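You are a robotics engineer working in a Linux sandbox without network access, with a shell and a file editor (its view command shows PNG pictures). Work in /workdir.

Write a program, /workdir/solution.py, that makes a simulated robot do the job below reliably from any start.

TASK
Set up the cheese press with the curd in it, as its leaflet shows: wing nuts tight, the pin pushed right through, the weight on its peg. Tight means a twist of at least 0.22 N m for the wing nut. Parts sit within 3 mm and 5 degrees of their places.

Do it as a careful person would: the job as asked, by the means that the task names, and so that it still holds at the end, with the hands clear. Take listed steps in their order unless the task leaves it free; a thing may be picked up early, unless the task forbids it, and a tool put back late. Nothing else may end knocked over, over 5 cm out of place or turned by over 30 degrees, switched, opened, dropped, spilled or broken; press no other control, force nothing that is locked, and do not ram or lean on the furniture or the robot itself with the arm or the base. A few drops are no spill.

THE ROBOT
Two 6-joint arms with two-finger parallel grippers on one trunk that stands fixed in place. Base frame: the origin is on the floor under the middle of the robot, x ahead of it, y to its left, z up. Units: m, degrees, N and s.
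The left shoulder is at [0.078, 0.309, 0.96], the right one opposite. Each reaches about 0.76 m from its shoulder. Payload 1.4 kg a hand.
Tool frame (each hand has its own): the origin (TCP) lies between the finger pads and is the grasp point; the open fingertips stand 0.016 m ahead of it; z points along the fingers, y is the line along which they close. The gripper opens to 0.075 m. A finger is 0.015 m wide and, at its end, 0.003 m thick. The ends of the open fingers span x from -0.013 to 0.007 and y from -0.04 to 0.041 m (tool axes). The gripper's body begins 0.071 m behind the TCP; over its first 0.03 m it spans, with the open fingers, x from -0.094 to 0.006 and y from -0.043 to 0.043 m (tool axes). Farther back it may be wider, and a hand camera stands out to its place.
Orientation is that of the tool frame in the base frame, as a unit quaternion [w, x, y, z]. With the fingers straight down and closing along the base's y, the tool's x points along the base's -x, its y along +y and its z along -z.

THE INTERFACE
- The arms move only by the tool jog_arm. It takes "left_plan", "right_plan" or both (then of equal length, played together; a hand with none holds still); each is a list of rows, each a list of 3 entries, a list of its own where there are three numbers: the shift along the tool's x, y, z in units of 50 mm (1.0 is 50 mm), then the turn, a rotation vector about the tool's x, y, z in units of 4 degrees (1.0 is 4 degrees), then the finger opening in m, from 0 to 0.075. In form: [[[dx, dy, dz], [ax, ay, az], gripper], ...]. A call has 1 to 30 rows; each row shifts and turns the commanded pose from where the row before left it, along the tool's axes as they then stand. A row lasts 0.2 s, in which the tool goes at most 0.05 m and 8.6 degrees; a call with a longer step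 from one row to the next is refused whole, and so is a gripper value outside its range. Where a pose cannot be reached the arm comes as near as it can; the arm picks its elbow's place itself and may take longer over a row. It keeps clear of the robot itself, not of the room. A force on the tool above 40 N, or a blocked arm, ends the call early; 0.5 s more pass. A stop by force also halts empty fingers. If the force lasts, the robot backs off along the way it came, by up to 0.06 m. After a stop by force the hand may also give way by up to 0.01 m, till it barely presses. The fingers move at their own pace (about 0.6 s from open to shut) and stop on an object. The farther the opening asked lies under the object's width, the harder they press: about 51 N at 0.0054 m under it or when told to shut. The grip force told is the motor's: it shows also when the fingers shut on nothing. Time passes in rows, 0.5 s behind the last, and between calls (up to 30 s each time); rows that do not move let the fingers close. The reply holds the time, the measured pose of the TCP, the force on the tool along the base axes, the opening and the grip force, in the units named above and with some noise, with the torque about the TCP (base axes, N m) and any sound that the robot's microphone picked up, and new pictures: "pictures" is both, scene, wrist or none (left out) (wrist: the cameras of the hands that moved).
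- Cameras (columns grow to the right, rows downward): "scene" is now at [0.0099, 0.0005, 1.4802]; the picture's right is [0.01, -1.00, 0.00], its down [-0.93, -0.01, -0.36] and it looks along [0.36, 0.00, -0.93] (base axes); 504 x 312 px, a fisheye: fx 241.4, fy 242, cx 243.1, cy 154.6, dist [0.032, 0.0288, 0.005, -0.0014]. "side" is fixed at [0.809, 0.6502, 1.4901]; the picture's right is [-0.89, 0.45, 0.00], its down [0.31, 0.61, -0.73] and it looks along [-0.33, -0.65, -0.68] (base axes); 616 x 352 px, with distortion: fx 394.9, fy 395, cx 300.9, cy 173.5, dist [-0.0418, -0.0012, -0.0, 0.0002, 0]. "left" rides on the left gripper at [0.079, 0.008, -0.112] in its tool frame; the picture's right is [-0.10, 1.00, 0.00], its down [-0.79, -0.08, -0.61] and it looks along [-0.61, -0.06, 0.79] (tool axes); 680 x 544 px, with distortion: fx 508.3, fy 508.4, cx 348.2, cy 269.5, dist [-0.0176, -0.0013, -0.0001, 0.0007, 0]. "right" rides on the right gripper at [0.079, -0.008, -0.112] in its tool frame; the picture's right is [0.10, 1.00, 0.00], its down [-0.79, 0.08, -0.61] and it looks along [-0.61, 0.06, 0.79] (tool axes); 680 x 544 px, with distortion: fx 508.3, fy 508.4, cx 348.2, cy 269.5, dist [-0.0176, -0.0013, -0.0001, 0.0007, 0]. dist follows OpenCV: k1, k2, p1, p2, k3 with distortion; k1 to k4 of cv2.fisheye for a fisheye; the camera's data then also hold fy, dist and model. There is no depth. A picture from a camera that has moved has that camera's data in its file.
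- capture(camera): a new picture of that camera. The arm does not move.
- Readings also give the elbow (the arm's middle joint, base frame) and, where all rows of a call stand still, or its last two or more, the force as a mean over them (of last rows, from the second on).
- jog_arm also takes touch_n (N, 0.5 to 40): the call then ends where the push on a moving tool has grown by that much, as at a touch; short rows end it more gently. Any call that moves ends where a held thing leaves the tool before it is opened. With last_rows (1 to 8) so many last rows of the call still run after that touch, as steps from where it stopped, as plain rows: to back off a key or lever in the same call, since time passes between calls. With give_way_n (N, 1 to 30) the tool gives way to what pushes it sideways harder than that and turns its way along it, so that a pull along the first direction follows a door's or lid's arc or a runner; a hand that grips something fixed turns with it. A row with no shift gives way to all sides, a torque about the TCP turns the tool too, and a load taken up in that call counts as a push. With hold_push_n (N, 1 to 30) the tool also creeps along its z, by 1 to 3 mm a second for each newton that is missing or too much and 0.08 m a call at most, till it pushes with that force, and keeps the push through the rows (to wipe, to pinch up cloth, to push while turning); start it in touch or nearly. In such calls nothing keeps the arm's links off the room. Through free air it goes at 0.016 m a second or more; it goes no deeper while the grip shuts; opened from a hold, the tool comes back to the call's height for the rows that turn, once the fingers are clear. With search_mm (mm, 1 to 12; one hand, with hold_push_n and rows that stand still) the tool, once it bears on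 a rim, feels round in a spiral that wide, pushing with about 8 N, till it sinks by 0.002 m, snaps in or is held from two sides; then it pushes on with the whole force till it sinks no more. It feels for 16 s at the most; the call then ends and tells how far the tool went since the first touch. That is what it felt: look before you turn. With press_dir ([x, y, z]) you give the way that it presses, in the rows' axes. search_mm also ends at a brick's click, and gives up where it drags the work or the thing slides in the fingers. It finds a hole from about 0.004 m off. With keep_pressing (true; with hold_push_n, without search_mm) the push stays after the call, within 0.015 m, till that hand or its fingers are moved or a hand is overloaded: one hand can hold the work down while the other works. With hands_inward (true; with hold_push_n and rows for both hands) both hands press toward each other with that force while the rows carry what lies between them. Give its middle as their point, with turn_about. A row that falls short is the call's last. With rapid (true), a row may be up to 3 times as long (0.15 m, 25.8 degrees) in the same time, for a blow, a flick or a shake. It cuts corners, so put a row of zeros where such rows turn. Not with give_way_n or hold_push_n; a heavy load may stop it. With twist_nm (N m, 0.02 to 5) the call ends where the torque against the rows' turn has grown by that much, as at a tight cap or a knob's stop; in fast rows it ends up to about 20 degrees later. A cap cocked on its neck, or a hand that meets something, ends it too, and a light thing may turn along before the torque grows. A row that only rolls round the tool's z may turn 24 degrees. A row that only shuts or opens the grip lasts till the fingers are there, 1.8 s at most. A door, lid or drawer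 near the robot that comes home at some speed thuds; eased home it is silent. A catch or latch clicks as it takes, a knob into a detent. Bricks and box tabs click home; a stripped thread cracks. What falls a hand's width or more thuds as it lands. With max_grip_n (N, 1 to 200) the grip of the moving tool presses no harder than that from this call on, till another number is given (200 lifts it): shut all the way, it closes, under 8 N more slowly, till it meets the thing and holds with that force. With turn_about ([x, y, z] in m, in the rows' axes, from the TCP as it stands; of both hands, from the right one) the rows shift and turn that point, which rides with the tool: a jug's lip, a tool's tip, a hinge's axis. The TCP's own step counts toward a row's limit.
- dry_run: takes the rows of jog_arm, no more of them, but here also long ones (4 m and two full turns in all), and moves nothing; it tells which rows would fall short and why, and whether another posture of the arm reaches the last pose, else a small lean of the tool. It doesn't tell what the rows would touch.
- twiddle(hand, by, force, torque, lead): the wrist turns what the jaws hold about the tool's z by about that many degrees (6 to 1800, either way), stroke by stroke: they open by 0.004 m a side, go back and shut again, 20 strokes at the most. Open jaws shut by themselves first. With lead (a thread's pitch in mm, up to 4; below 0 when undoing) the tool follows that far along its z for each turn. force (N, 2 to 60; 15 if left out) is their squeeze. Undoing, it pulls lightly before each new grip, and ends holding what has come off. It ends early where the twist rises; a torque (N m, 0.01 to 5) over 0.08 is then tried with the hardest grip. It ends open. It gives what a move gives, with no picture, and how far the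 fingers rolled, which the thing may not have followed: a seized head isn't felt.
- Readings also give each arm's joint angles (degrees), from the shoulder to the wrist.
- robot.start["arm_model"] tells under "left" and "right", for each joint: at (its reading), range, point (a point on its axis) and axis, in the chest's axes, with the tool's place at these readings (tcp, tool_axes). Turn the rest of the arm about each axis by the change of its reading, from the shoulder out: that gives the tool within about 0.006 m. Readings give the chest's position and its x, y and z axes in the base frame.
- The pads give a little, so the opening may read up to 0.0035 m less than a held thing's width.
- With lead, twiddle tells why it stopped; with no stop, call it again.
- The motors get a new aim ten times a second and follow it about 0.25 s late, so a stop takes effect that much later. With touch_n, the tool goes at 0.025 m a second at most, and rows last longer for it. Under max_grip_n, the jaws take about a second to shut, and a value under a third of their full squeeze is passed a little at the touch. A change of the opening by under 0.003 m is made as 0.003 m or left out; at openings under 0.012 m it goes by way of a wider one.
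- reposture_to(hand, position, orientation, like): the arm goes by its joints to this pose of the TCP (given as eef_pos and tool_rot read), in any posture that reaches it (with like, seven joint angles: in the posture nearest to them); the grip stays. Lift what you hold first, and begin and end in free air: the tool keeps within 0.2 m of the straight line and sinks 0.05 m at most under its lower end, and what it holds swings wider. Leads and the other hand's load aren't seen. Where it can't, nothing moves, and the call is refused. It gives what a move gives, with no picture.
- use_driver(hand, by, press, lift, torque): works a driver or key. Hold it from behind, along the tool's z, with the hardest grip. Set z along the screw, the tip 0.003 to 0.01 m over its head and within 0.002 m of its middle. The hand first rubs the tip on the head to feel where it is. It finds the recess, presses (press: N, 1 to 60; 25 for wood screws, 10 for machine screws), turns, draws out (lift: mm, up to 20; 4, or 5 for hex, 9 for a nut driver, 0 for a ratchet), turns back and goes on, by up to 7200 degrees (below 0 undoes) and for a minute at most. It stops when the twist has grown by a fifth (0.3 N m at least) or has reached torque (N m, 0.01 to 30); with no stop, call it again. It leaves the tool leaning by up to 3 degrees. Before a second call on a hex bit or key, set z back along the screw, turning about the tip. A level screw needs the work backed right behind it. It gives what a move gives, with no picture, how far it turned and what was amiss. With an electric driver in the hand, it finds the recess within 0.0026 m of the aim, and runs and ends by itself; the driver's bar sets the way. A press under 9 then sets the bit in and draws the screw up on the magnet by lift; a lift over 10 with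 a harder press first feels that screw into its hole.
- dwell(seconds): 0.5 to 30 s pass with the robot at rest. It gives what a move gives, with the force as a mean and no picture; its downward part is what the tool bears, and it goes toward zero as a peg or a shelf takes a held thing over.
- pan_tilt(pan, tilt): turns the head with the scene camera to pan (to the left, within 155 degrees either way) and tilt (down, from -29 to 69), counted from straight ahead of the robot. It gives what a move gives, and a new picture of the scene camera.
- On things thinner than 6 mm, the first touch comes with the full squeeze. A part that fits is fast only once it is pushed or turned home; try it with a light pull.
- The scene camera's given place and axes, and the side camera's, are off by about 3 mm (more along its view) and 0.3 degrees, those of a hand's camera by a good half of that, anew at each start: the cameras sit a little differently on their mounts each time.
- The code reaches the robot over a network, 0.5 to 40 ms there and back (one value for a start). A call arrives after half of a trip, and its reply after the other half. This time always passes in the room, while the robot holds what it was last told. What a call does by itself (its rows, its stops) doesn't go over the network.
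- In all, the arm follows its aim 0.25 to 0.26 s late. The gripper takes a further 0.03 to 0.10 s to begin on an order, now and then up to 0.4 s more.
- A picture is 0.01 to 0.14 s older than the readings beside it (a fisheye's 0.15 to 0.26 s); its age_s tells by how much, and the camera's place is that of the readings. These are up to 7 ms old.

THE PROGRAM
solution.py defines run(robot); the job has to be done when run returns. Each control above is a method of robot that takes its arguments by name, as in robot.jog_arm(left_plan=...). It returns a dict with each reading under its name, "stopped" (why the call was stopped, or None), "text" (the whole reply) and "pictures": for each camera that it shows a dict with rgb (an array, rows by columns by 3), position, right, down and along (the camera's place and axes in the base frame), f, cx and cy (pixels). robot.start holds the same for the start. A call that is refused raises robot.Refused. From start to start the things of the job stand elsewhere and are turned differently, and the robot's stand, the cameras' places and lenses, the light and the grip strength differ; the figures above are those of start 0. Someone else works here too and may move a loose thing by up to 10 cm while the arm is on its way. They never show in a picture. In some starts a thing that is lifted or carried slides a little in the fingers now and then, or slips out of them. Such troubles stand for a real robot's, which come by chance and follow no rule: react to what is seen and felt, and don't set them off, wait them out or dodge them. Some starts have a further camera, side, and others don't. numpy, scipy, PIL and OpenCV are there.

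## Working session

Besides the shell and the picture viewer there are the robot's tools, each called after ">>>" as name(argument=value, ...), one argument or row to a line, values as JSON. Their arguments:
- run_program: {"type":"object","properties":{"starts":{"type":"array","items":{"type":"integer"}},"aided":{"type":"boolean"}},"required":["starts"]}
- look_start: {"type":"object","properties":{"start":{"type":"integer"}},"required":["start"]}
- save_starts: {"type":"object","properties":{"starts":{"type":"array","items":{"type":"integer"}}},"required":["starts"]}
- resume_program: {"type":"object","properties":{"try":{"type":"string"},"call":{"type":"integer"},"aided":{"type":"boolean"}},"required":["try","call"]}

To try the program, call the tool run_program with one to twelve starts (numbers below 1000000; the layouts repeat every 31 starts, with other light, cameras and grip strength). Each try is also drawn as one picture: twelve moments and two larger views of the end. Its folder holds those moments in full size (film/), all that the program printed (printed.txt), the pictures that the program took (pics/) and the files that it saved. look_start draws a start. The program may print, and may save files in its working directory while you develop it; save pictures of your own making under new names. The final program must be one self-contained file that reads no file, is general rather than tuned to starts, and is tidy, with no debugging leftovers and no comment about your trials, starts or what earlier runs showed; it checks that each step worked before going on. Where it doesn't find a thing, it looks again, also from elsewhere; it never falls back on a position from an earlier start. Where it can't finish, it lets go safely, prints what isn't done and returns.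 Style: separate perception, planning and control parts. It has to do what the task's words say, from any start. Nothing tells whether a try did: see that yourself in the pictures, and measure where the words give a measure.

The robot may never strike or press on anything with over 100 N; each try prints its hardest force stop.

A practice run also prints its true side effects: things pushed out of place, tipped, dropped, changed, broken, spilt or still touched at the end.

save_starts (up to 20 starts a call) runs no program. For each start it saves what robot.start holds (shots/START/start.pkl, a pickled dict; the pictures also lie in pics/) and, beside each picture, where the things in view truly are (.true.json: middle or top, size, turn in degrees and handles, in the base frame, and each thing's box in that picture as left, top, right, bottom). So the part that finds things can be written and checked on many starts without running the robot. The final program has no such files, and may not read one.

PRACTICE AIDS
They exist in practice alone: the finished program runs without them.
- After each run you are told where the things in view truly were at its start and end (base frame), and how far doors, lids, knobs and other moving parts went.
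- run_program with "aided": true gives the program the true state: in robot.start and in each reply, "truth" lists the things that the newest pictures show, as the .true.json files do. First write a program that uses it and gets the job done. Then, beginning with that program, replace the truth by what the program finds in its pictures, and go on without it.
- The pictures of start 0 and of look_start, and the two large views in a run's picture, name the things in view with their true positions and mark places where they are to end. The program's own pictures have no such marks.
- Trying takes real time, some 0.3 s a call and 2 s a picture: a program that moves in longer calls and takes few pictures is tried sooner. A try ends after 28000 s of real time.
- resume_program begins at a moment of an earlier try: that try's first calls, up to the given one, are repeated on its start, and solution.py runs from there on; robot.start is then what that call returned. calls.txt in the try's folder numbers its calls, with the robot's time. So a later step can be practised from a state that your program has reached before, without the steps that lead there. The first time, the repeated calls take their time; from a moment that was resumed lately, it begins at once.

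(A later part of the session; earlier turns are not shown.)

```bash
cd /workdir && python3 - <<'E'
s=open('src/10_parts.py').read()
s=s.replace('"steel"','"grey"').replace('"white"','"grey"').replace('"cream"','"grey"').replace('Tube(7, 22, 38, "grey", at','Tube(7, 22, 38, at').replace('Tube(60, 0, 4)]','Tube(60, 0, 4, "grey")]')
s=s.replace('''

# ---- The hand''','''
COUNTS = {"base": 1, "dish": 1, "mould": 1, "curd": 1, "lever": 1, "bridge": 1, "follower": 1, "pillar": 2,
          "weight": 1, "pin": 1, "nut": 2, "holder": 1, "plunger": 1}
FLAT = ("board", "base", "holder")
ROUND = ("dish", "mould", "curd", "follower", "pillar", "plunger", "weight")

# The other ways than upright in which a part can lie: its own direction that then points down.
RESTS = {"mould": [X, Z], "curd": [X], "follower": [Z, X + Z], "pillar": [X], "bridge": [Y, -Y], "dish": [Z],
         "nut": [Y, Y - Z, Z], "plunger": [X - 0.08 * Z, Z], "lever": [Y, -Y], "pin": [Y, Z], "weight": [X]}


def resting(kind, down):
    """The part's pose with that direction down, its middle over the origin and its foot at height nought."""
    shape = SHAPES[kind]
    pose = turn(align(down, -Z) if down[2] < 1 or down[0] else X * np.pi) @ shift(-shape.middle)
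    return shift(-Z * carry(pose, shape.corners)[:, 2].min()) @ pose


# ---- The hand''')
open('src/10_parts.py','w').write(s)
s=open('src/00_head.py').read()
s=s.replace('''        self.skin, self.stuffs = rows[bare], stuffs[bare]
''','''        self.skin, self.stuff = rows[bare], solids[0].stuff or solids[-1].stuff
        self.tinted = self.skin[stuffs[bare] == self.stuff]
''')
open('src/00_head.py','w').write(s)
s=open('src/22_view.py').read()
s=s.replace('''class View:
    """A picture''','''# Brightness, redness and yellowness of each stuff against the table's wood: mean and spread.
TINTS = {"wood": ((0, 0, 0), (0.16, 0.011, 0.06)),
         "pale": ((0, -0.04, -0.03), (0.23, 0.015, 0.07)),
         "green": ((-0.17, -0.243, -0.25), (0.2, 0.022, 0.065)),
         "red": ((-0.25, 0.112, 0.01), (0.27, 0.038, 0.12)),
         "brass": ((-0.2, -0.12, 0.22), (0.31, 0.047, 0.17)),
         "grey": ((0.22, -0.109, -0.3), (0.24, 0.018, 0.07)),
         "dark": ((-0.62, -0.096, -0.26), (0.13, 0.017, 0.055))}
STUFFS = list(TINTS)
UNKNOWN = len(STUFFS)


def tints(rgb):
    return np.log(rgb.astype(np.float32) + 60) @ np.float32([[0.3, 1, 0], [0.6, -1.25, 1], [0.1, 0.25, -1]])


def wood_tint(views):
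    """The table's tint in one camera: it is the reddest of the large surfaces."""
    points, found = grid(spaced(0.33, 0.62, 0.01), spaced(-0.5, 0.5, 0.01), [TABLE_TOP]), []
    for view in views:
        pixels = view.project(points)
        found.append(tints(sample(cv2.blur(view.rgb, (3, 3)), pixels)[view.lens.shows(pixels)
                                                                      & view.unhidden(points, [])]))
    found = np.vstack(found)
    low, high = np.percentile(found[:, 1], [72, 95])
    tint = np.median(found[(found[:, 1] >= low) & (found[:, 1] <= high)], axis=0)
    for _ in range(3):
        tint = np.median(found[np.all(np.abs(found - tint) < [0.5, 0.018, 0.15], axis=1)], axis=0)
    return tint


class View:
    """A picture''')
s=s.replace('''    def pose(self):
        return self.camera.pose(self.postures)
''','''    def labels(self, wood):
        """Each pixel's stuff; unknown on the hands and on the picture's border."""
        tint = (tints(cv2.GaussianBlur(self.rgb, (0, 0), 0.8)) - wood).astype(np.float32)
        best, labels = np.full(tint.shape[:2], np.inf), np.zeros(tint.shape[:2], np.uint8)
        for label, (mean, spread) in enumerate(np.float32(list(TINTS.values()))):
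            cost = (6 + np.square(tint - mean) @ spread ** -2) * np.prod(spread) ** 0.22
            labels[cost < best], best = label, np.minimum(cost, best)
        labels[self.covered([body for posture in self.postures.values() for body in posture.bodies()], 5)] = UNKNOWN
        labels[[0, -1]] = labels[:, [0, -1]] = UNKNOWN
        return labels

    def covered(self, bodies, grow):
        back = inverse(self.pose())
        return self.lens.covered([(shape, back @ pose) for shape, pose in bodies], grow) > 0

    def pose(self):
        return self.camera.pose(self.postures)
''')
s=s.replace('''    def covered(self, bodies, grow):
        """Mask''','''    def index(self, points):
        """The pixel of each point, counted row by row; what lies outside falls on the border."""
        pixels = np.clip(self.project(points) + 0.5, 0, self.size - 1).astype(np.int32)
        return pixels[..., 1] * self.size[0] + pixels[..., 0]

    def covered(self, bodies, grow):
        """Mask''')
open('src/22_view.py','w').write(s)
E
cat > src/24_search.py <<'E'


def climb(score, spread, rng, rounds=7, count=80):
    """The best step near nought, by drawing steps from a cloud that follows the better ones."""
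    mean, cloud = np.zeros(len(spread)), np.diag(np.square(spread))
    for _ in range(rounds):
        steps = mean + rng.normal(size=(count, len(mean))) @ np.linalg.cholesky(cloud).T
        steps[0] = mean
        best = steps[np.argsort(-score(steps, mean))[:count // 8]]
        cloud, mean = 0.35 * cloud + 0.65 * (best - mean).T @ (best - mean) / len(best), best.mean(axis=0)
    return mean


def at_most(rows, count):
    """Every so many of the rows, and for how many each stands."""
    picked = np.linspace(0, len(rows) - 1, min(count, len(rows))).astype(int)
    return rows[picked], len(rows) / max(len(picked), 1)


def likeness(stuff):
    """How much each label speaks for a stuff."""
    akin = {"pale": {"brass": 0.2}, "brass": {"pale": 0, "dark": 0, "red": -0.3}, "red": {"dark": -0.2},
            "grey": {"dark": -0.2}, "green": {"dark": 0}}.get(stuff, {})
    return np.array([1 if other == stuff else akin.get(other, -0.8) for other in STUFFS] + [0], np.float32)


class Sheet:
    """What is not yet explained in a view: its pixels' stuffs and the run of its edges."""

    def __init__(self, view, wood):
        self.view, self.labels = view, view.labels(wood)
        runs = view.slopes[..., 1:] / (view.slopes[..., :1] + 0.03 ** 2) * (self.labels != UNKNOWN)[..., None]
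        self.runs = (127 * cv2.GaussianBlur(runs, (0, 0), 1.3)).astype(np.int8)

    def explain(self, thing):
        covered = self.view.covered([(thing.shape, thing.pose(self.view.postures))], 2)
        own = covered & (likeness(thing.shape.stuff)[self.labels] >= 0)
        self.runs[own if thing.kind in FLAT else covered] = 0
        self.labels[own] = UNKNOWN

    def colour_score(self, shape, poses, count=100):
        """Pixels for and against the shape's stuff under it, for poses in the camera's axes; and their sum."""
        eye = inverse(poses[0])[:3, 3]
        skin, share = at_most(shape.tinted[np.sum((eye - shape.tinted[:, 0]) * shape.tinted[:, 1], axis=1) > 0], count)
        points = carry(poses, skin[:, 0])
        areas = np.maximum(-np.sum(points * spin(poses, skin[:, 1]), axis=-1), 0) / np.maximum(points[..., 2], 0.05) ** 3
        areas *= share * (1.5 * shape.step * self.view.lens.focal[0]) ** 2
        labels = self.labels.ravel()[self.view.lens.index(points)]
        return np.sum(areas * likeness(shape.stuff)[labels], axis=1), np.sum(areas[0] * (labels[0] != UNKNOWN))

    def edge_score(self, shape, poses, count=120):
        """The same for the pixels along its edges."""
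        line, lens = Outline(shape, np.eye(4), inverse(poses[0])[:3, 3]), self.view.lens
        rows, share = at_most(np.c_[line.points, line.tangents, line.trust], count)
        along = np.subtract(*lens.project(carry(poses[0], np.array([rows[:, :3] + rows[:, 3:6] * shape.step,
                                                                    rows[:, :3]])))) @ [1, 1j]
        weights = 6 * share * rows[:, 6] * np.abs(along)
        across = -np.exp(2j * np.angle(along))
        index = lens.index(carry(poses, rows[:, :3]))
        runs, known = self.runs.reshape(-1, 2)[index], self.labels.ravel()[index] != UNKNOWN
        fits = (runs[..., 0] * across.real + runs[..., 1] * across.imag) / 127 - 0.1 * known
        return fits @ weights, 0.5 * weights @ known[0]


class Search:
    """Finds things on the table by their colours and edges in a set of views."""

    CELL = 0.006
    LEVELS = np.array([0.005, 0.014, 0.023, 0.035, 0.05, 0.075])

    def __init__(self, scene, sheets, cells):
        self.scene, self.sheets = scene, sheets
        self.low, self.cells = cells.min(axis=0) - 0.16, cells
        self.size = tuple(np.round((cells.max(axis=0) + 0.16 - self.low) / self.CELL).astype(int) + 1)
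        self.ground = scene.ground(cells)
        voxels = np.dstack([np.repeat(cells[:, None], len(self.LEVELS), 1), self.ground[:, None] + self.LEVELS])
        self.pixels = [s.view.lens.index(carry(inverse(s.view.pose()), voxels)) for s in sheets]

    def slots(self, places):
        return tuple(np.moveaxis(np.round((places - self.low) / self.CELL).astype(int), -1, 0))

    def evidence(self, stuff):
        """For each cell and level, how well the views agree that this stuff is there."""
        labels = np.array([sheet.labels.ravel()[pixels] for sheet, pixels in zip(self.sheets, self.pixels)])
        volume = np.zeros(self.size + (len(self.LEVELS),), np.float32)
        volume[self.slots(self.cells)] = likeness(stuff)[labels].sum(axis=0) / (np.sum(labels != UNKNOWN, axis=0) + 1)
        return volume

    def guesses(self, kind, count):
        """Resting poses that fill the evidence and leave little of it round them, the best first."""
        shape, found = SHAPES[kind], []
        volume = self.evidence(shape.stuff)
        strength = cv2.blur(volume.max(axis=2), (2, 2))[self.slots(self.cells)]
        seeds = np.argsort(-strength)[:2500]
        seeds = seeds[strength[seeds] > min(0.4 * strength.max(), strength.max())]
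        volume, step = np.maximum(volume, -0.2), max(0.004, shape.reach / 12)
        for down in [-Z] + RESTS.get(kind, []):
            rest = resting(kind, down)
            span = spaced(*both(shape.reach + 0.008), step)
            probes = grid(span, span, self.LEVELS)
            local = carry(inverse(rest), probes)
            gaps = np.min([s.distance(local) for s in shape.solids if s.stuff == shape.stuff], axis=0)
            inner, outer = (at_most(probes[pick], 60)[0] for pick in (gaps < MM, (gaps > 0.005) & (gaps < 0.012)))
            if not len(inner):
                continue
            weights = np.r_[np.full(len(inner), 1 / len(inner)), np.full(len(outer), -0.4 / len(outer))]
            probes = np.vstack([inner, outer])
            levels = np.searchsorted(self.LEVELS, probes[:, 2])
            upright = kind in ROUND and not down[0]
            for yaw in [0] if upright else spaced(0, 2 * np.pi, min(0.5, 0.02 / shape.reach)):
                offsets = np.round(spin(turn(Z * yaw), probes)[:, :2] / self.CELL).astype(int)
                rows, columns = (at[:, None] + by for at, by in zip(self.slots(self.cells[seeds]), offsets.T))
                scores = volume[rows.clip(0, self.size[0] - 1), columns.clip(0, self.size[1] - 1), levels] @ weights
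                for best in np.argsort(-scores)[:40 if upright else 4]:
                    cell = seeds[best]
                    found.append((scores[best], shift([*self.cells[cell], self.ground[cell]]) @ turn(Z * yaw) @ rest))
        poses = []
        for _, pose in sorted(found, key=lambda entry: -entry[0]):
            if len(poses) < count and all(unlike(kind, pose, other) for other in poses):
                poses.append(pose)
        return poses

    def best_sheets(self, shape, pose, count):
        areas = [s.colour_score(shape, (inverse(s.view.pose()) @ pose)[None], 30)[1] for s in self.sheets]
        return [self.sheets[i] for i in np.argsort(areas)[::-1][:count] if areas[i] > 0]

    def score(self, shape, poses, sheets):
        """How well each pose fits, and what a perfect fit of the first would give."""
        scores, full = np.zeros(len(poses)), 1
        for sheet in sheets:
            local = inverse(sheet.view.pose()) @ poses
            for part, most in (sheet.colour_score(shape, local), sheet.edge_score(shape, local)):
                scores, full = scores + part, full + most
        return scores, full

    def polish(self, kind, pose, rounds):
        shape = SHAPES[kind]
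        sheets, middle = self.best_sheets(shape, pose, 5), carry(pose, shape.middle)
        swing, flat = min(16, 0.65 / shape.reach), 0.001 if kind in FLAT else 1

        def moved(steps):
            turns = steps[..., 3:] - (kind in ROUND) * (steps[..., 3:] @ pose[:3, 2])[..., None] * pose[:3, 2]
            return shift(steps[..., :3]) @ turn(turns, middle) @ pose

        spread = spread_of([4, 4, 4 * flat], [swing * flat, swing * flat, swing])
        return moved(climb(lambda steps, _: self.score(shape, moved(steps), sheets)[0], spread, self.scene.rng, rounds))

    def find(self, kind):
        """The best fitting thing of a kind, or None."""
        shape = SHAPES[kind]

        def merit(pose):
            return self.score(shape, pose[None], self.sheets)[0][0]

        poses = sorted((self.polish(kind, pose, 3) for pose in self.guesses(kind, 8)), key=merit, reverse=True)[:3]
        poses += [turn(Z * np.pi, carry(pose, shape.middle)) @ pose for pose in poses[:1] if kind not in ROUND]
        things = [Thing(kind, self.polish(kind, pose, 6), loose_spread(kind)) for pose in poses]
        for thing in things:
            views = [sheet.view for sheet in self.best_sheets(shape, thing.pose(), 6)]
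            adjust(views, [thing], [thing.error], reaches=(5, 3))
        best = max(things, key=lambda thing: merit(thing.pose()), default=None)
        if best:
            (score,), full = self.score(shape, best.pose()[None], self.sheets)
            best.fit = score / (full + 300), full
            if score / (full + 300) > 0.2:
                return best
        return None


def unlike(kind, first, second):
    """Whether two poses of a part are more than a small step apart."""
    shape = SHAPES[kind]
    axes = [2] if kind in ROUND or kind == "pin" else [0, 2]
    cosines = np.sum(first[:3, axes] * second[:3, axes], axis=0)
    if kind in ("pillar", "curd", "weight", "board", "holder", "nut"):
        cosines[0] = abs(cosines[0])
    return norm(carry(first, shape.middle) - carry(second, shape.middle)) > 0.016 or cosines.min() < np.cos(35 * DEG)


def loose_spread(kind):
    return spread_of([5, 5, 0.05], [0.02, 0.02, 3]) if kind in FLAT else spread_of(4, 8)


def calibrate(limb, sheets, boards, rng):
    """Sets an arm's joint offsets so that the boards lie on the green of its pictures."""
    def score(steps, _):
        total = -200 * np.sum(np.square(steps / limb.offsets.spread), axis=1)
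        for sheet in sheets:
            tools = shift(-steps @ limb.drift.T) @ limb.chain.tool(sheet.view.postures[limb.hand].joints() + steps)
            for board in boards:
                total += sheet.colour_score(board.shape, inverse(tools @ limb.camera.local()) @ board.pose(), 400)[0]
        return total

    limb.offsets.value = limb.offsets.value + climb(score, limb.offsets.spread, rng, 11, 120)


class Table:
    """The table top's edges, the wall on its right and the leaflets that lean at its back."""

    STEP = 0.005
    LEAFLET_SLOPE, LEAFLET_TOP = 0.25, 1.02

    def __init__(self, sheet):
        xs, self.ys = spaced(0.1, 1.0, self.STEP), spaced(-0.95, 0.95, self.STEP)
        points = grid(xs, self.ys, [TABLE_TOP]).reshape(len(xs), -1, 3)
        labels = sheet.labels.ravel()[sheet.view.lens.index(carry(inverse(sheet.view.pose()), points))]
        self.labels = labels
        wood = np.where(labels == STUFFS.index("wood"), 1, -0.7 * ~np.isin(labels, [STUFFS.index("green"), UNKNOWN]))

        def edge(profile, places, middle, way):
            """Where the wood ends, going one way from the middle."""
            order = np.flatnonzero(way * (places - middle) > 0)[::way]
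            return places[order[np.argmax(np.cumsum(profile[order]))]]

        self.near = edge(wood[:, np.abs(self.ys) < 0.45].mean(axis=1), xs, 0.45, -1) + 0.01
        across = wood[(xs > self.near) & (xs < 0.62)].mean(axis=0)
        self.right, self.left = (edge(across, self.ys, 0, way) for way in (-1, 1))
        paper = np.uint8(labels == STUFFS.index("grey")) * (xs > 0.55)[:, None]
        paper[:, (self.ys < self.right) | (self.ys > self.left)] = 0
        self.paper = paper
E
./build.sh; cd tmp; cat > p18.py <<'E'
from sv import *
PAL=np.array([(0,120,255),(120,230,230),(0,130,0),(0,0,200),(200,0,200),(230,230,230),(0,0,0),(90,60,60)],np.uint8)
ims=[]
for s in [0,3,5,6,9,13,14,15,16,19,20,22,29,11,30,12]:
    start=pickle.load(open(f'/workdir/shots/{s}/start.pkl','rb')); pic=start['pictures']['scene']
    limbs={h:Limb(start,h) for h in HANDS}; post={h:Posture(limbs[h],limbs[h].reckoned.solve(read_tool(start,h)),np.zeros(6),.075) for h in HANDS}
    v=View(pic,Frame(read_camera(pic),spread_of(4,.35)),post); w=wood_tint([v]); t=Table(Sheet(v,w))
    im=PAL[t.labels][::-1,::-1].copy(); cv2.putText(im,'%d %.2f %.2f %.2f'%(s,t.near,t.right,t.left),(3,15),0,0.5,(255,0,0),2)
    f=lambda x,y:(int((0.95-y)/.005),int((1-x)/.005)); cv2.rectangle(im,f(t.near,t.right),f(.62,t.left),(255,0,0)); ims.append(im)
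sheet(ims,4)
E
python3 p18.py
```

```text
(no output)
```

View /workdir/tmp/a.png

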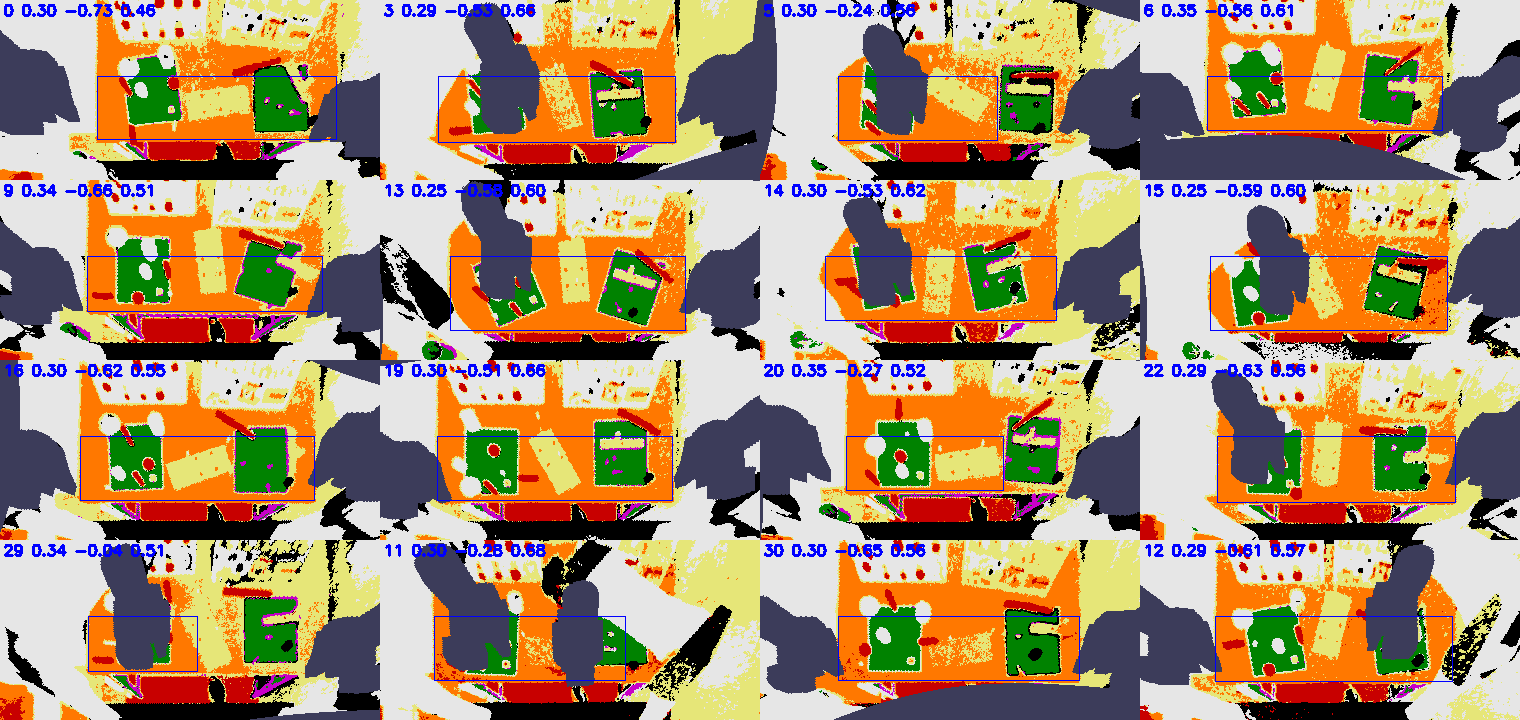

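```bash
cd /workdir && python3 - <<'E'
s=open('src/24_search.py').read()
s=s[:s.index('class Table:')]+'''class Table:
    """The table top's edges, and the two leaflets that lean at its back, from the head's picture."""

    STEP = 0.005

    def __init__(self, sheet):
        xs, ys = spaced(0.1, 1.05, self.STEP), spaced(-0.95, 0.95, self.STEP)
        points = grid(xs, ys, [TABLE_TOP]).reshape(len(xs), -1, 3)
        index = sheet.view.lens.index(carry(inverse(sheet.view.pose()), points))
        labels, rgb = sheet.labels.ravel()[index], sheet.view.rgb.reshape(-1, 3)[index].astype(np.float32)
        depth = (rgb[..., 0] - rgb[..., 2]) / (rgb[..., 0] + rgb[..., 2] + 8)
        depth /= np.median(depth[labels == STUFFS.index("wood")])
        bare = np.clip((depth - 0.66) * 6, -1, 1) * ~np.isin(labels, [STUFFS.index("green"), UNKNOWN])
        self.bare = bare

        def edge(profile, places, middle, way):
            """Where the top ends, going one way from the middle."""
            order = np.flatnonzero(way * (places - middle) > 0)[::way]
            return places[order[np.argmax(np.cumsum(profile[order]))]]

        floor = np.isin(labels, [STUFFS.index("red"), STUFFS.index("dark")])
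        self.near = edge(np.where(floor, -1.5, bare)[:, np.abs(ys) < 0.4].mean(axis=1), xs, 0.45, -1) + 0.005
        across = bare[(xs > self.near) & (xs < 0.62)].mean(axis=0)
        self.right, self.left = (edge(across, ys, 0, way) for way in (-1, 1))
        paper = np.where((ys > self.right) & (ys < self.left), -bare, 0).astype(np.float32)
        self.leaflets = [self.leaflet(paper, points[0, 0], side) for side in (1, -1)]

    def leaflet(self, paper, origin, side):
        """The pose of the middle of a leaflet's foot: paper behind it, wood ahead of it and beside it."""
        behind, ahead = (grid(depths, spaced(*both(0.215), 0.012), [0]) for depths in ([0.005, 0.012, 0.03, 0.06],
                                                                                       [-0.005, -0.012, -0.025]))
        beside = grid([0.005, 0.015, 0.025], [-0.245, -0.23, 0.23, 0.245], [0])
        probes, weights = np.vstack([behind, ahead, beside]), np.repeat([1, -1, -1], [len(behind), len(ahead), 12])

        def fit(places):
            poses = pose_of(rotation(Z * places[:, 2:]), np.c_[places[:, :2], np.full(len(places), TABLE_TOP)])
            return sample(paper, (carry(poses, probes) - origin)[..., 1::-1] / self.STEP) @ weights, poses

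        middle = (self.left + self.right) / 2
        places = grid(spaced(0.58, 0.9, 0.012), middle + side * spaced(0.12, 0.45, 0.025), spaced(*both(0.3), 0.07))
        best = places[np.argmax(fit(places)[0])]
        best = best + climb(lambda steps, _: fit(best + steps)[0], [0.006, 0.015, 0.03], np.random.default_rng(0))
        return fit(best[None])[1][0]
'''
open('src/24_search.py','w').write(s)
E
./build.sh; cd tmp; cat > p18.py <<'E'
from sv import *
ims=[]
def show(v,s):
    w=wood_tint([v]); t=Table(Sheet(v,w))
    im=cv2.cvtColor(np.uint8(127+120*t.bare[::-1,::-1]),cv2.COLOR_GRAY2BGR); cv2.putText(im,'%d %.2f %.2f %.3f'%(s,t.near,t.right,t.left-t.right),(3,15),0,0.5,(0,255,255),2)
    f=lambda x,y:(int((0.95-y)/.005),int((1.05-x)/.005)); cv2.rectangle(im,f(t.near,t.right),f(.62,t.left),(255,0,0)); ims.append(im)
    for L in t.leaflets: a,b=carry(L,np.array([[0,.22,0],[0,-.22,0]])); cv2.line(im,f(*a[:2]),f(*b[:2]),(0,0,255),1)
for s in [0,3,5,6,9,13,14,15,16,19,20,22,29,30]:
    start=pickle.load(open(f'/workdir/shots/{s}/start.pkl','rb')); pic=start['pictures']['scene']
    limbs={h:Limb(start,h) for h in HANDS}; post={h:Posture(limbs[h],limbs[h].reckoned.solve(read_tool(start,h)),np.zeros(6),.075) for h in HANDS}
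    show(View(pic,Frame(read_camera(pic),spread_of(4,.35)),post),s)
for s in (1,2,7,11,21,27): show(load(s)[2][0],s)
sheet(ims,4)
E
python3 p18.py
```

```text
(no output)
```

View /workdir/tmp/a.png

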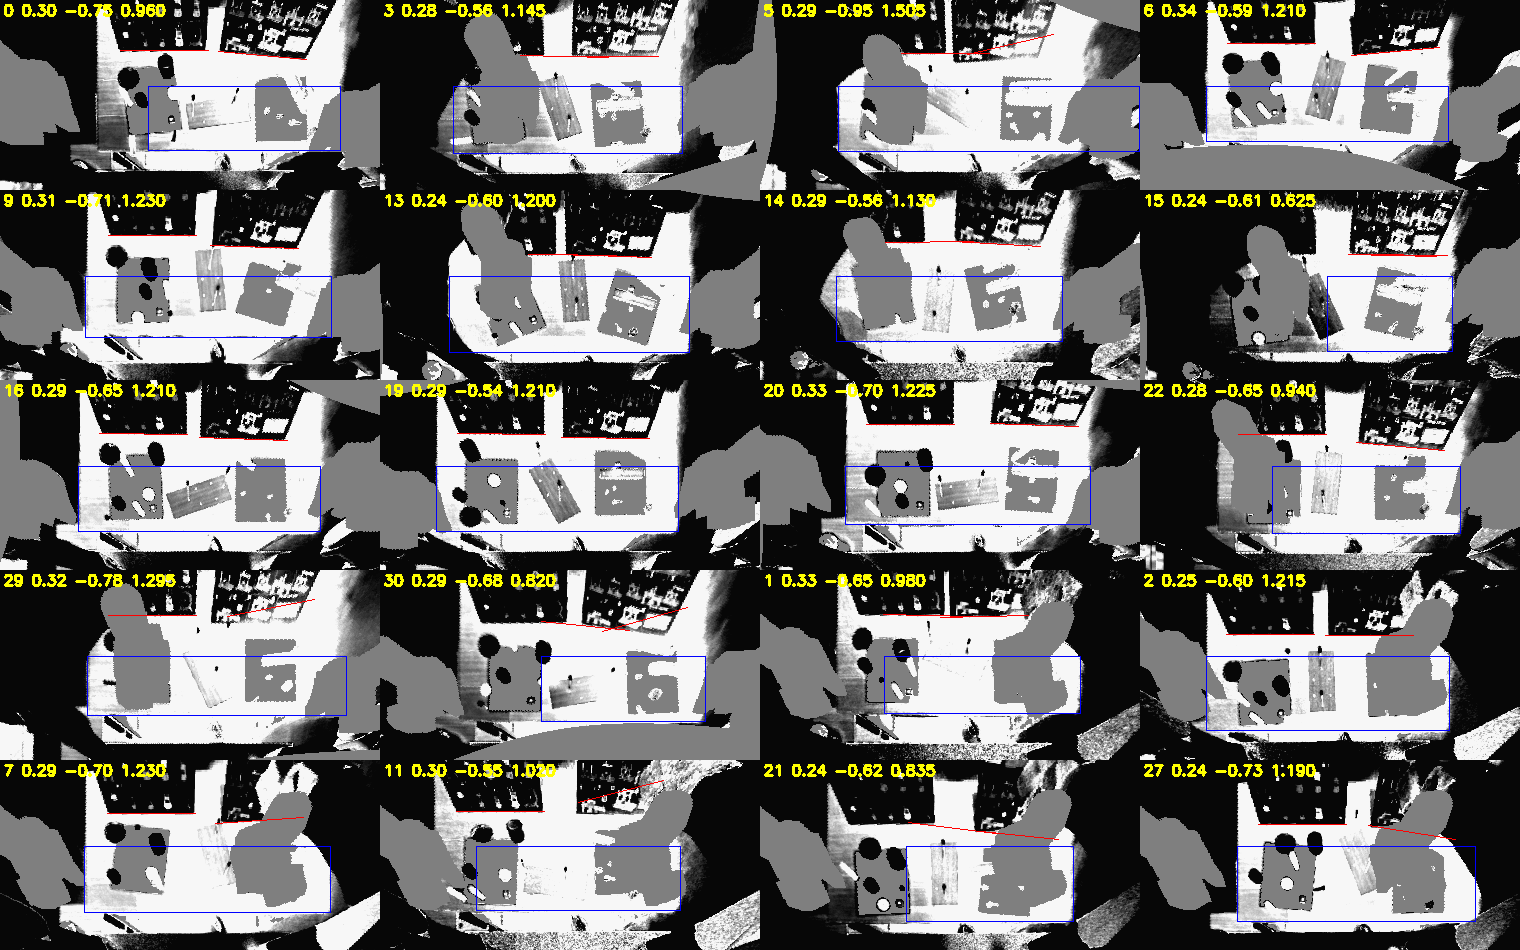

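```bash
cd /workdir && python3 - <<'E'
s=open('src/24_search.py').read()
s=s[:s.index('class Table:')]+'''class Table:
    """The table top's edges, and the two leaflets that lean at its back, from the head's picture."""

    WIDTH = 1.2

    def __init__(self, sheet, rng):
        self.sheet, self.rng = sheet, rng
        self.blue = np.log(sheet.view.rgb[..., 2].astype(np.float32) + 8).ravel()
        self.blue[np.isin(sheet.labels, [STUFFS.index("green"), UNKNOWN]).ravel()] = np.nan
        xs = spaced(0.15, 0.45, 0.004)[::-1]
        labels = sheet.labels.ravel()[self.index(grid(xs, spaced(-0.35, 0.35, 0.01), [TABLE_TOP]))]
        floor = np.isin(labels, [STUFFS.index("red"), STUFFS.index("dark")]).reshape(len(xs), -1).mean(axis=1)
        self.near = xs[np.argmax(np.cumsum(0.35 - floor))] + 0.01
        sides = grid(spaced(self.near + 0.04, 0.8, 0.01), [0], [TABLE_TOP])
        lefts = spaced(0.35, 0.8, 0.003)[:, None, None]
        steps = self.step(sides + Y * lefts, Y) + self.step(sides + Y * (lefts - self.WIDTH), -Y)
        self.left = lefts[np.argmax(steps), 0, 0]
        self.right = self.left - self.WIDTH
        self.leaflets = [self.leaflet(side) for side in (1, -1)]

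    def index(self, points):
        return self.sheet.view.lens.index(carry(inverse(self.sheet.view.pose()), points))

    def step(self, points, way):
        """How much paler it is beyond the points than before them, as paper and walls are against wood."""
        rises = [self.blue[self.index(points + way * gap)] - self.blue[self.index(points - way * gap)]
                 for gap in (0.004, 0.008, 0.016)]
        return np.nan_to_num(np.clip(rises, -0.3, 0.8)).sum(axis=(0, -1))

    def leaflet(self, side):
        """The pose of the middle of a leaflet's foot."""
        foot = grid([0], spaced(*both(0.22), 0.012), [0])

        def poses(places):
            return pose_of(rotation(Z * places[..., 2:]), places * [1, 1, 0] + Z * TABLE_TOP)

        def fit(places):
            return self.step(carry(poses(places), foot), X)

        middle = (self.left + self.right) / 2
        places = grid(spaced(0.58, 0.9, 0.008), middle + side * spaced(0.12, 0.42, 0.03), spaced(*both(0.3), 0.05))
        best = places[np.argmax(fit(places))]
        return poses(best + climb(lambda steps, _: fit(best + steps), [0.004, 0.02, 0.03], self.rng))
'''
open('src/24_search.py','w').write(s)
s=open('tmp/p18.py').read()
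s=s.replace("Table(Sheet(v,w))","Table(Sheet(v,w),np.random.default_rng(0))").replace("im=cv2.cvtColor(np.uint8(127+120*t.bare[::-1,::-1]),cv2.COLOR_GRAY2BGR)","im=v.rgb.reshape(-1,3)[t.index(grid(spaced(1.05,.1,.005),spaced(.95,-.95,.005),[.74]))].reshape(190,380,3)[...,::-1].copy()")
open('tmp/p18.py','w').write(s)
E
./build.sh; cd tmp; python3 p18.py
```

```text
(no output)
```

View /workdir/tmp/a.png

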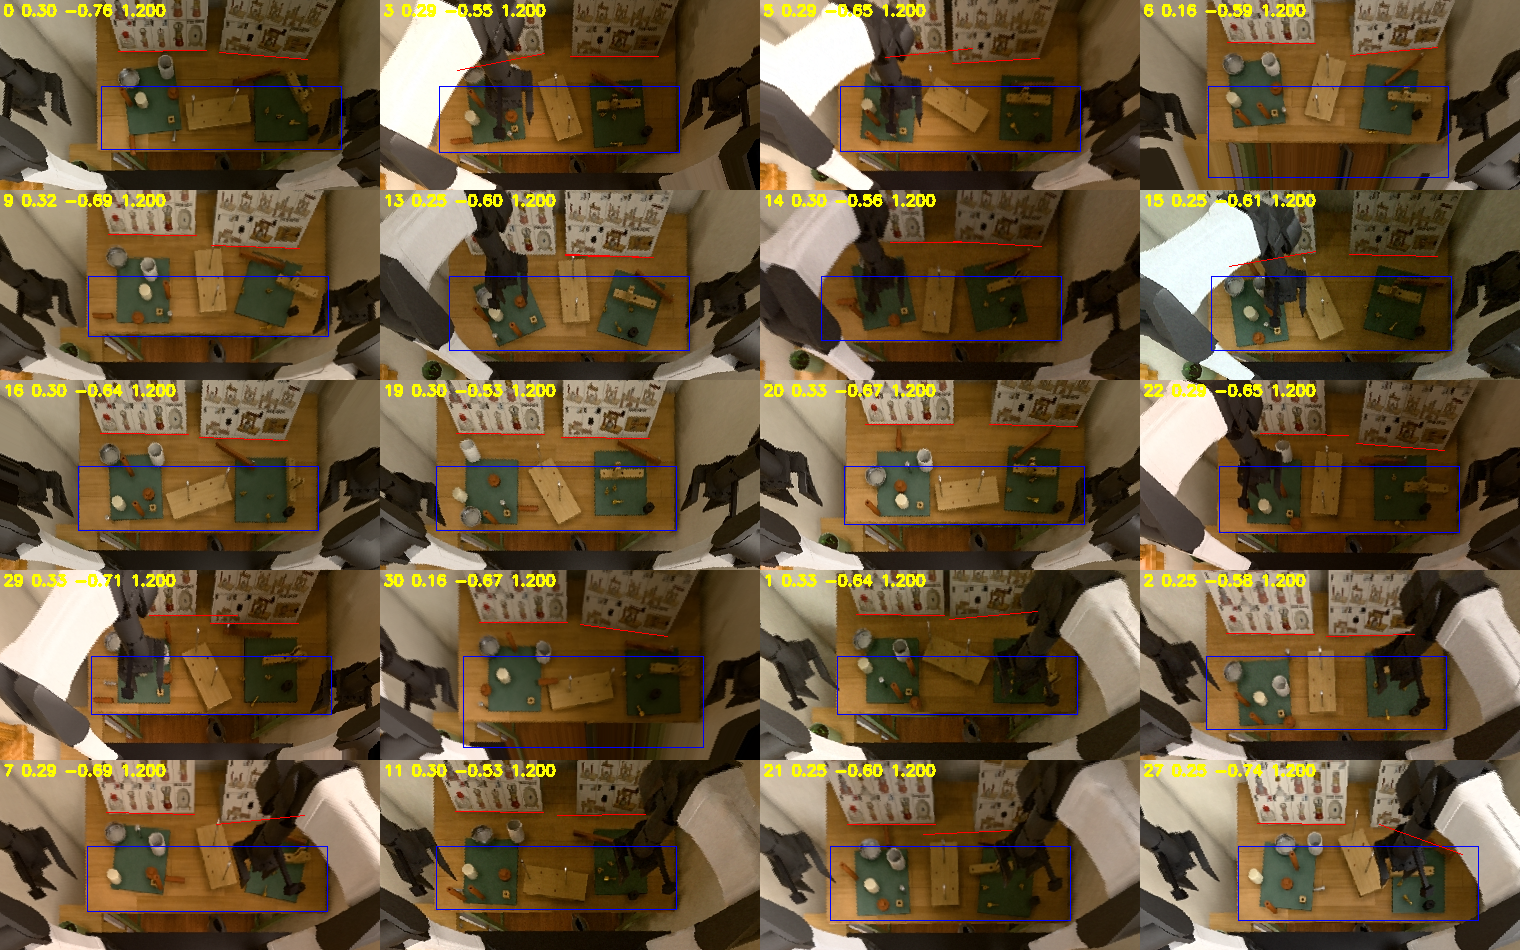

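```bash
cd /workdir && cat > src/26_scene.py <<'E'


class Scene:
    """What is known of the table and of the things on it."""

    def __init__(self, limbs):
        self.limbs, self.things, self.wood = limbs, [], {}
        self.rng, self.table = np.random.default_rng(0), None

    def all(self, kind):
        return [thing for thing in self.things if thing.kind == kind]

    def loose(self):
        """The things that no hand holds."""
        return [thing for thing in self.things if thing.parent not in HANDS]

    def ground(self, places):
        """The height of the table, or of the board or the base on it."""
        heights = np.full(len(places), TABLE_TOP)
        for thing in self.all("board") + self.all("base"):
            slab = thing.shape.solids[0]
            under = slab.distance(carry(inverse(thing.pose()), np.c_[places, heights * 0 + TABLE_TOP + MM])) < 0
            heights[under] = TABLE_TOP + slab.corners[:, 2].max()
        return heights

    def room_distance(self, points):
        """How far the points are from the table, the wall and the leaflets."""
        top = np.maximum(points[..., 2] - TABLE_TOP, self.table.near - 0.01 - points[..., 0])
        gaps = np.minimum(top, points[..., 1] - self.table.right)
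        for pose in self.table.leaflets:
            gaps = np.minimum(gaps, LEAFLET.distance(carry(inverse(pose), points)))
        return gaps

    def cells(self, step):
        """Places on the table in front of the leaflets."""
        table = self.table
        places = grid(np.arange(table.near - 0.01, 0.82, step), np.arange(table.right + 0.005, table.left, step))
        behind = [carry(inverse(pose), np.c_[places, np.zeros(len(places))]) for pose in table.leaflets]
        return places[np.all([(p[:, 0] < -0.005) | (np.abs(p[:, 1]) > 0.23) for p in behind], axis=0)]

    def sheets(self, views):
        for camera in {view.camera.parent for view in views} - set(self.wood):
            self.wood[camera] = wood_tint([view for view in views if view.camera.parent == camera])
        return [Sheet(view, self.wood[view.camera.parent]) for view in views]

    def learn_table(self, view):
        """From the head's picture: the table and its two boards."""
        sheet, = self.sheets([view])
        self.table, self.things = Table(sheet, self.rng), []
        search = Search(self, [sheet], self.cells(Search.CELL))
        for _ in range(2):
            board = search.find("board")
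            if not board:
                raise Trouble("the boards are not to be seen")
            self.things.append(board)
            sheet.explain(board)

    def learn_things(self, head_view, views):
        """From the hands' pictures: how the arms truly stand, and where the parts are."""
        sheets = self.sheets(views)
        for hand, limb in self.limbs.items():
            own = [sheet for sheet in sheets if sheet.view.camera is limb.camera]
            calibrate(limb, own, self.things, self.rng)
            self.tie([sheet.view for sheet in own], [], (12, 8))
        self.tie(views + [head_view], self.things, (6, 4))
        for kinds in (["base"], list(COUNTS)):
            self.search(sheets, kinds, self.cells(Search.CELL))
            self.tie(views + [head_view], self.things, (5, 3))

    def search(self, sheets, kinds, cells):
        """Adds what is still missing of these kinds, as far as it shows."""
        search = Search(self, sheets, cells)
        for sheet, thing in itertools.product(sheets, self.things):
            if thing.kind != "board":
                sheet.explain(thing)
        for kind in kinds:
            for _ in range(COUNTS[kind] - len(self.all(kind))):
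                thing = search.find(kind)
                if thing:
                    self.things.append(thing)
                    for sheet in sheets:
                        sheet.explain(thing)

    def tie(self, views, free, reaches):
        """Fits the arms' errors, and the places of the free things, to many views at once."""
        hands = {view.camera.parent for view in views} & set(HANDS)
        errors = [error for hand in sorted(hands) for error in self.limbs[hand].errors()]
        errors += [view.postures[view.camera.parent].error if view.camera.parent else view.camera.error
                   for view in views]
        adjust(views, self.things, errors + [thing.error for thing in free], self.things, reaches)
E
python3 - <<'E'
s=open('/workdir/src/10_parts.py').read()
s=s.replace('''COUNTS = {''','''LEAFLET = Hull([(x, y, z) for x, z in ((-3, 0), (80, 280), (220, 0)) for y in both(230)])

COUNTS = {''')
open('/workdir/src/10_parts.py','w').write(s)
E
./build.sh; cd tmp; cat > p19.py <<'E'
from p4 import *
import resource
def run(s):
    t0=time.process_time(); start,limbs,views=load(s); sc=Scene(limbs); sc.learn_table(views[0]); t1=time.process_time()
    sc.learn_things(views[0],views[1:]); T=pickle.load(open(f'cal{s}.pkl','rb'))[2]; out=[]
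    for k in ['board']+list(COUNTS):
        ts=sc.all(k); ref=[P for kk,P in T if kk==k]
        if len(ts)<COUNTS.get(k,2): out.append(f'{k} MISSING')
        for t in ts:
            if not ref: out.append(f'{k} f{t.fit[0]:.2f}'); continue
            P=min(ref,key=lambda P:norm(carry(P,t.shape.middle)-t.middle())); d=norm(carry(P,t.shape.middle)-t.middle())/MM; a=angle_between(P[:3,2],t.pose()[:3,2])/DEG
            b=0 if k in ROUND or k=='pin' else angle_between(P[:3,0],t.pose()[:3,0])/DEG
            if k in('nut','board'): b=min(b,180-b)
            if k in('pillar',): a=min(a,180-a)
            out.append(f'{k} f{t.fit[0]:.2f}'+(f' **{d:.0f}mm {a:.0f} {b:.0f}' if d>6 or a>6 or b>6 else ''))
    print(s,'cpu %.1f %.1f'%(t1-t0,time.process_time()-t1),resource.getrusage(0).ru_maxrss//1000,'|',', '.join(out),flush=True)
    pickle.dump(({h:[e.value for e in l.errors()] for h,l in limbs.items()},[v.postures[v.camera.parent].error.value for v in views[1:]],[(t.kind,t.pose()) for t in sc.things]),open(f'fnd{s}.pkl','wb'))
    return sc,views
if __name__=='__main__':
    for s in map(int,sys.argv[1:]): run(s)
E
export OMP_NUM_THREADS=1 OPENBLAS_NUM_THREADS=1; python3 p19.py 0 1 2 3 5 7 > o1 2>&1 & python3 p19.py 11 16 19 21 27 30 > o2 2>&1; wait; cat o1 o2
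```

```text
0 cpu 1.3 15.1 232 | board f0.55, board f0.27, base f0.80 **27mm 0 172, dish f2.20 **6mm 13 0, mould f1.17 **8mm 1 0, curd f0.76 **4mm 74 0, lever f0.68 **13mm 96 2, bridge f0.82 **6mm 0 1, follower f6.49 **8mm 1 0, pillar f2.04, pillar f0.91, weight f0.81 **7mm 0 0, pin f1.03 **6mm 1 0, nut f0.67, nut f0.64, holder f1.77, plunger f43.22 **454mm 52 0
Traceback (most recent call last):
  File "/workdir/tmp/p19.py", line 20, in <module>
    for s in map(int,sys.argv[1:]): run(s)
                                    ~~~^^^
  File "/workdir/tmp/p19.py", line 4, in run
    t0=time.process_time(); start,limbs,views=load(s); sc=Scene(limbs); sc.learn_table(views[0]); t1=time.process_time()
                                                                        ~~~~~~~~~~~~~~^^^^^^^^^^
  File "/workdir/dev/lib.py", line 1082, in learn_table
    raise Trouble("the boards are not to be seen")
lib.Trouble: the boards are not to be seen
11 cpu 1.3 14.4 231 | board f0.64 **8mm 0 0, board f0.31 **15mm 0 4, base f0.31 **516mm 0 102, dish f0.83 **7mm 0 0, mould f0.82 **7mm 0 0, curd f0.92 **8mm 1 0, lever f0.60 **24mm 111 2, bridge f0.34 **546mm 82 31, follower f0.88 **7mm 0 0, pillar f0.98 **8mm 0 0, pillar f1.19 **8mm 0 0, weight f0.76, pin f0.22 **9mm 170 0, nut f0.33 **11mm 94 33, nut f0.31 **11mm 44 3, holder f0.27, plunger f0.57 **451mm 71 0
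Traceback (most recent call last):
  File "/workdir/tmp/p19.py", line 20, in <module>
    for s in map(int,sys.argv[1:]): run(s)
                                    ~~~^^^
  File "/workdir/tmp/p19.py", line 4, in run
    t0=time.process_time(); start,limbs,views=load(s); sc=Scene(limbs); sc.learn_table(views[0]); t1=time.process_time()
                                                                        ~~~~~~~~~~~~~~^^^^^^^^^^
  File "/workdir/dev/lib.py", line 1082, in learn_table
    raise Trouble("the boards are not to be seen")
lib.Trouble: the boards are not to be seen
```

```bash
cd /workdir && python3 - <<'E'
s=open('src/24_search.py').read()
s=s.replace("fits = (runs[..., 0] * across.real + runs[..., 1] * across.imag) / 127 - 0.1 * known","fits = ((runs[..., 0] * across.real + runs[..., 1] * across.imag) / 127 - 0.1) * known")
s=s.replace('''        runs = view.slopes[..., 1:] / (view.slopes[..., :1] + 0.03 ** 2) * (self.labels != UNKNOWN)[..., None]
''','''        slopes = view.slopes.astype(np.float32)
        runs = slopes[..., 1:] / (slopes[..., :1] + 0.03 ** 2) * (self.labels != UNKNOWN)[..., None]
''')
open('src/24_search.py','w').write(s)
s=open('src/22_view.py').read()
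s=s.replace("np.dstack([xx + yy, xx - yy, 2 * xy])","np.dstack([xx + yy, xx - yy, 2 * xy]).astype(np.float16)")
s=s.replace('''        slopes = sample(self.slopes, pixels[:, None] + steps[:, None] * normals[:, None], cv2.INTER_CUBIC)
''','''        lines = pixels[:, None] + steps[:, None] * normals[:, None]
        low, high = np.maximum(lines.min(axis=(0, 1)) - 3, 0).astype(int), (lines.max(axis=(0, 1)) + 4).astype(int)
        slopes = sample(self.slopes[low[1]:high[1], low[0]:high[0]].astype(np.float32), lines - low, cv2.INTER_CUBIC)
''')
open('src/22_view.py','w').write(s)
s=open('tmp/p19.py').read()
s=s.replace("sc.learn_table(views[0]); t1=time.process_time()","""T=pickle.load(open(f'cal{s}.pkl','rb'))[2]
    try: sc.learn_table(views[0])
    except Trouble: pass
    sc.things=[Thing('board',shift([.003,-.002,0])@P,loose_spread('board')) for k,P in T if k=='board']; sc.table.leaflets[1]=shift([0.8,-.3,.74])
    for b in sc.things: b.fit=(1,1)
    t1=time.process_time()""").replace("for k in ['board']+list","for k in list").replace("d>6","d>8").replace("if k in('pillar',)","if k in('pillar','curd','weight')")
open('tmp/p19.py','w').write(s)
E
./build.sh; cd tmp; export OMP_NUM_THREADS=1 OPENBLAS_NUM_THREADS=1; python3 p19.py 0 1 2 3 5 7 > o1 2>&1 & python3 p19.py 11 16 19 21 27 30 > o2 2>&1; wait; cat o1 o2
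```

```text
0 cpu 2.0 16.0 196 | base f0.44 **12mm 0 5, dish f0.70 **5mm 13 0, mould f0.84, curd f0.79 **357mm 83 0, lever f0.79, bridge f0.81, follower f0.89, pillar f0.91, pillar f0.86, weight f0.88, pin f1.00, nut f0.66, nut f0.65, holder f0.83, plunger f0.62 **217mm 62 0
1 cpu 2.1 16.0 200 | base f0.83, dish f0.88, mould f0.92, curd f0.95, lever f1.00, bridge f0.89, follower f0.97, pillar f0.97, pillar f0.93, weight f0.92, pin f0.91, nut f0.67, nut f0.68, holder f0.77, plunger f0.70
2 cpu 1.9 15.4 204 | base f0.61, dish f0.93, mould f0.92, curd f0.80, lever f0.73 **3mm 1 180, bridge f0.81, follower f0.95, pillar f0.89, pillar f0.93, weight f0.86 **8mm 8 0, pin f0.83, nut f0.54 **2mm 33 14, nut f0.70, holder f0.83, plunger f0.55 **290mm 50 0
3 cpu 2.0 15.0 204 | base f0.75, dish f0.81, mould f0.94 **2mm 180 0, curd f0.93, lever f0.84, bridge f0.85, follower f0.89, pillar f0.92, pillar f0.91 **4mm 9 0, weight f0.88, pin f0.53 **150mm 101 0, nut f0.78, nut f0.52 **131mm 99 54, holder f0.48, plunger f0.57 **537mm 64 0
5 cpu 1.7 14.6 204 | base f0.80, dish f0.76, mould f0.97, curd f0.84, lever f0.77, bridge f0.85, follower f0.96, pillar f0.98, pillar f0.92 **606mm 58 0, weight f0.94, pin f0.92, nut f0.49 **2mm 99 45, nut f0.78, holder f0.54, plunger f0.48 **500mm 49 0
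7 cpu 1.6 14.7 204 | base f0.88, dish f0.81 **4mm 8 0, mould f0.93, curd f0.68 **2mm 72 0, lever f0.93, bridge f0.84, follower f0.85 **14mm 180 0, pillar f0.95, pillar f0.88, weight f0.94, pin f0.48 **95mm 111 0, nut f0.55, nut f0.57 **113mm 87 63, holder f0.73, plunger f0.68 **602mm 67 0
11 cpu 2.2 16.0 195 | base MISSING, dish f0.82, mould f0.93 **1mm 180 0, curd f0.97, lever f0.95, bridge f0.77, follower f0.97, pillar f0.94, pillar f1.01, weight f0.97, pin f0.90, nut f0.71, nut f0.71, holder f0.73, plunger f0.58 **718mm 89 0
16 cpu 1.9 15.5 202 | base f0.85, dish f0.87 **8mm 12 0, mould f0.88, curd f0.87, lever f0.86, bridge f0.82, follower f0.93, pillar f0.94, pillar f0.92, weight f0.93, pin f0.89, nut f0.42 **6mm 89 48, nut f0.72, holder f0.68, plunger f0.59 **861mm 68 0
19 cpu 1.7 15.3 203 | base f0.64, dish f0.84, mould f0.72 **504mm 108 0, curd f0.66 **3mm 84 0, lever f0.89, bridge f0.91, follower f0.94, pillar f0.90, pillar f0.94, weight f0.92, pin f0.90, nut f0.78, nut f0.67, holder f0.48, plunger f0.59 **487mm 60 0
21 cpu 1.8 15.7 204 | base f0.85, dish f0.78, mould f0.94, curd f0.99, lever f0.94 **2mm 8 8, bridge f0.95, follower f0.96, pillar f0.90, pillar f0.92, weight f0.93, pin f0.93, nut f0.77, nut f0.75, holder f0.45, plunger f0.61 **665mm 62 0
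27 cpu 2.0 14.8 205 | base f0.74, dish f0.71, mould f0.91 **2mm 179 0, curd f0.74, lever f0.99, bridge f0.87, follower f0.99, pillar f0.90, pillar f0.93, weight f0.90, pin f0.89, nut f0.81, nut f0.82, holder f0.79, plunger f0.66 **562mm 132 0
30 cpu 1.8 14.9 205 | base f0.59, dish f0.86 **7mm 11 0, mould f0.92 **1mm 180 0, curd f0.90, lever f0.94, bridge f0.83, follower f0.97, pillar f0.89, pillar f0.88, weight f0.94, pin f0.83, nut f0.40 **13mm 60 53, nut f0.73, holder f0.77, plunger f0.58 **516mm 41 0
```

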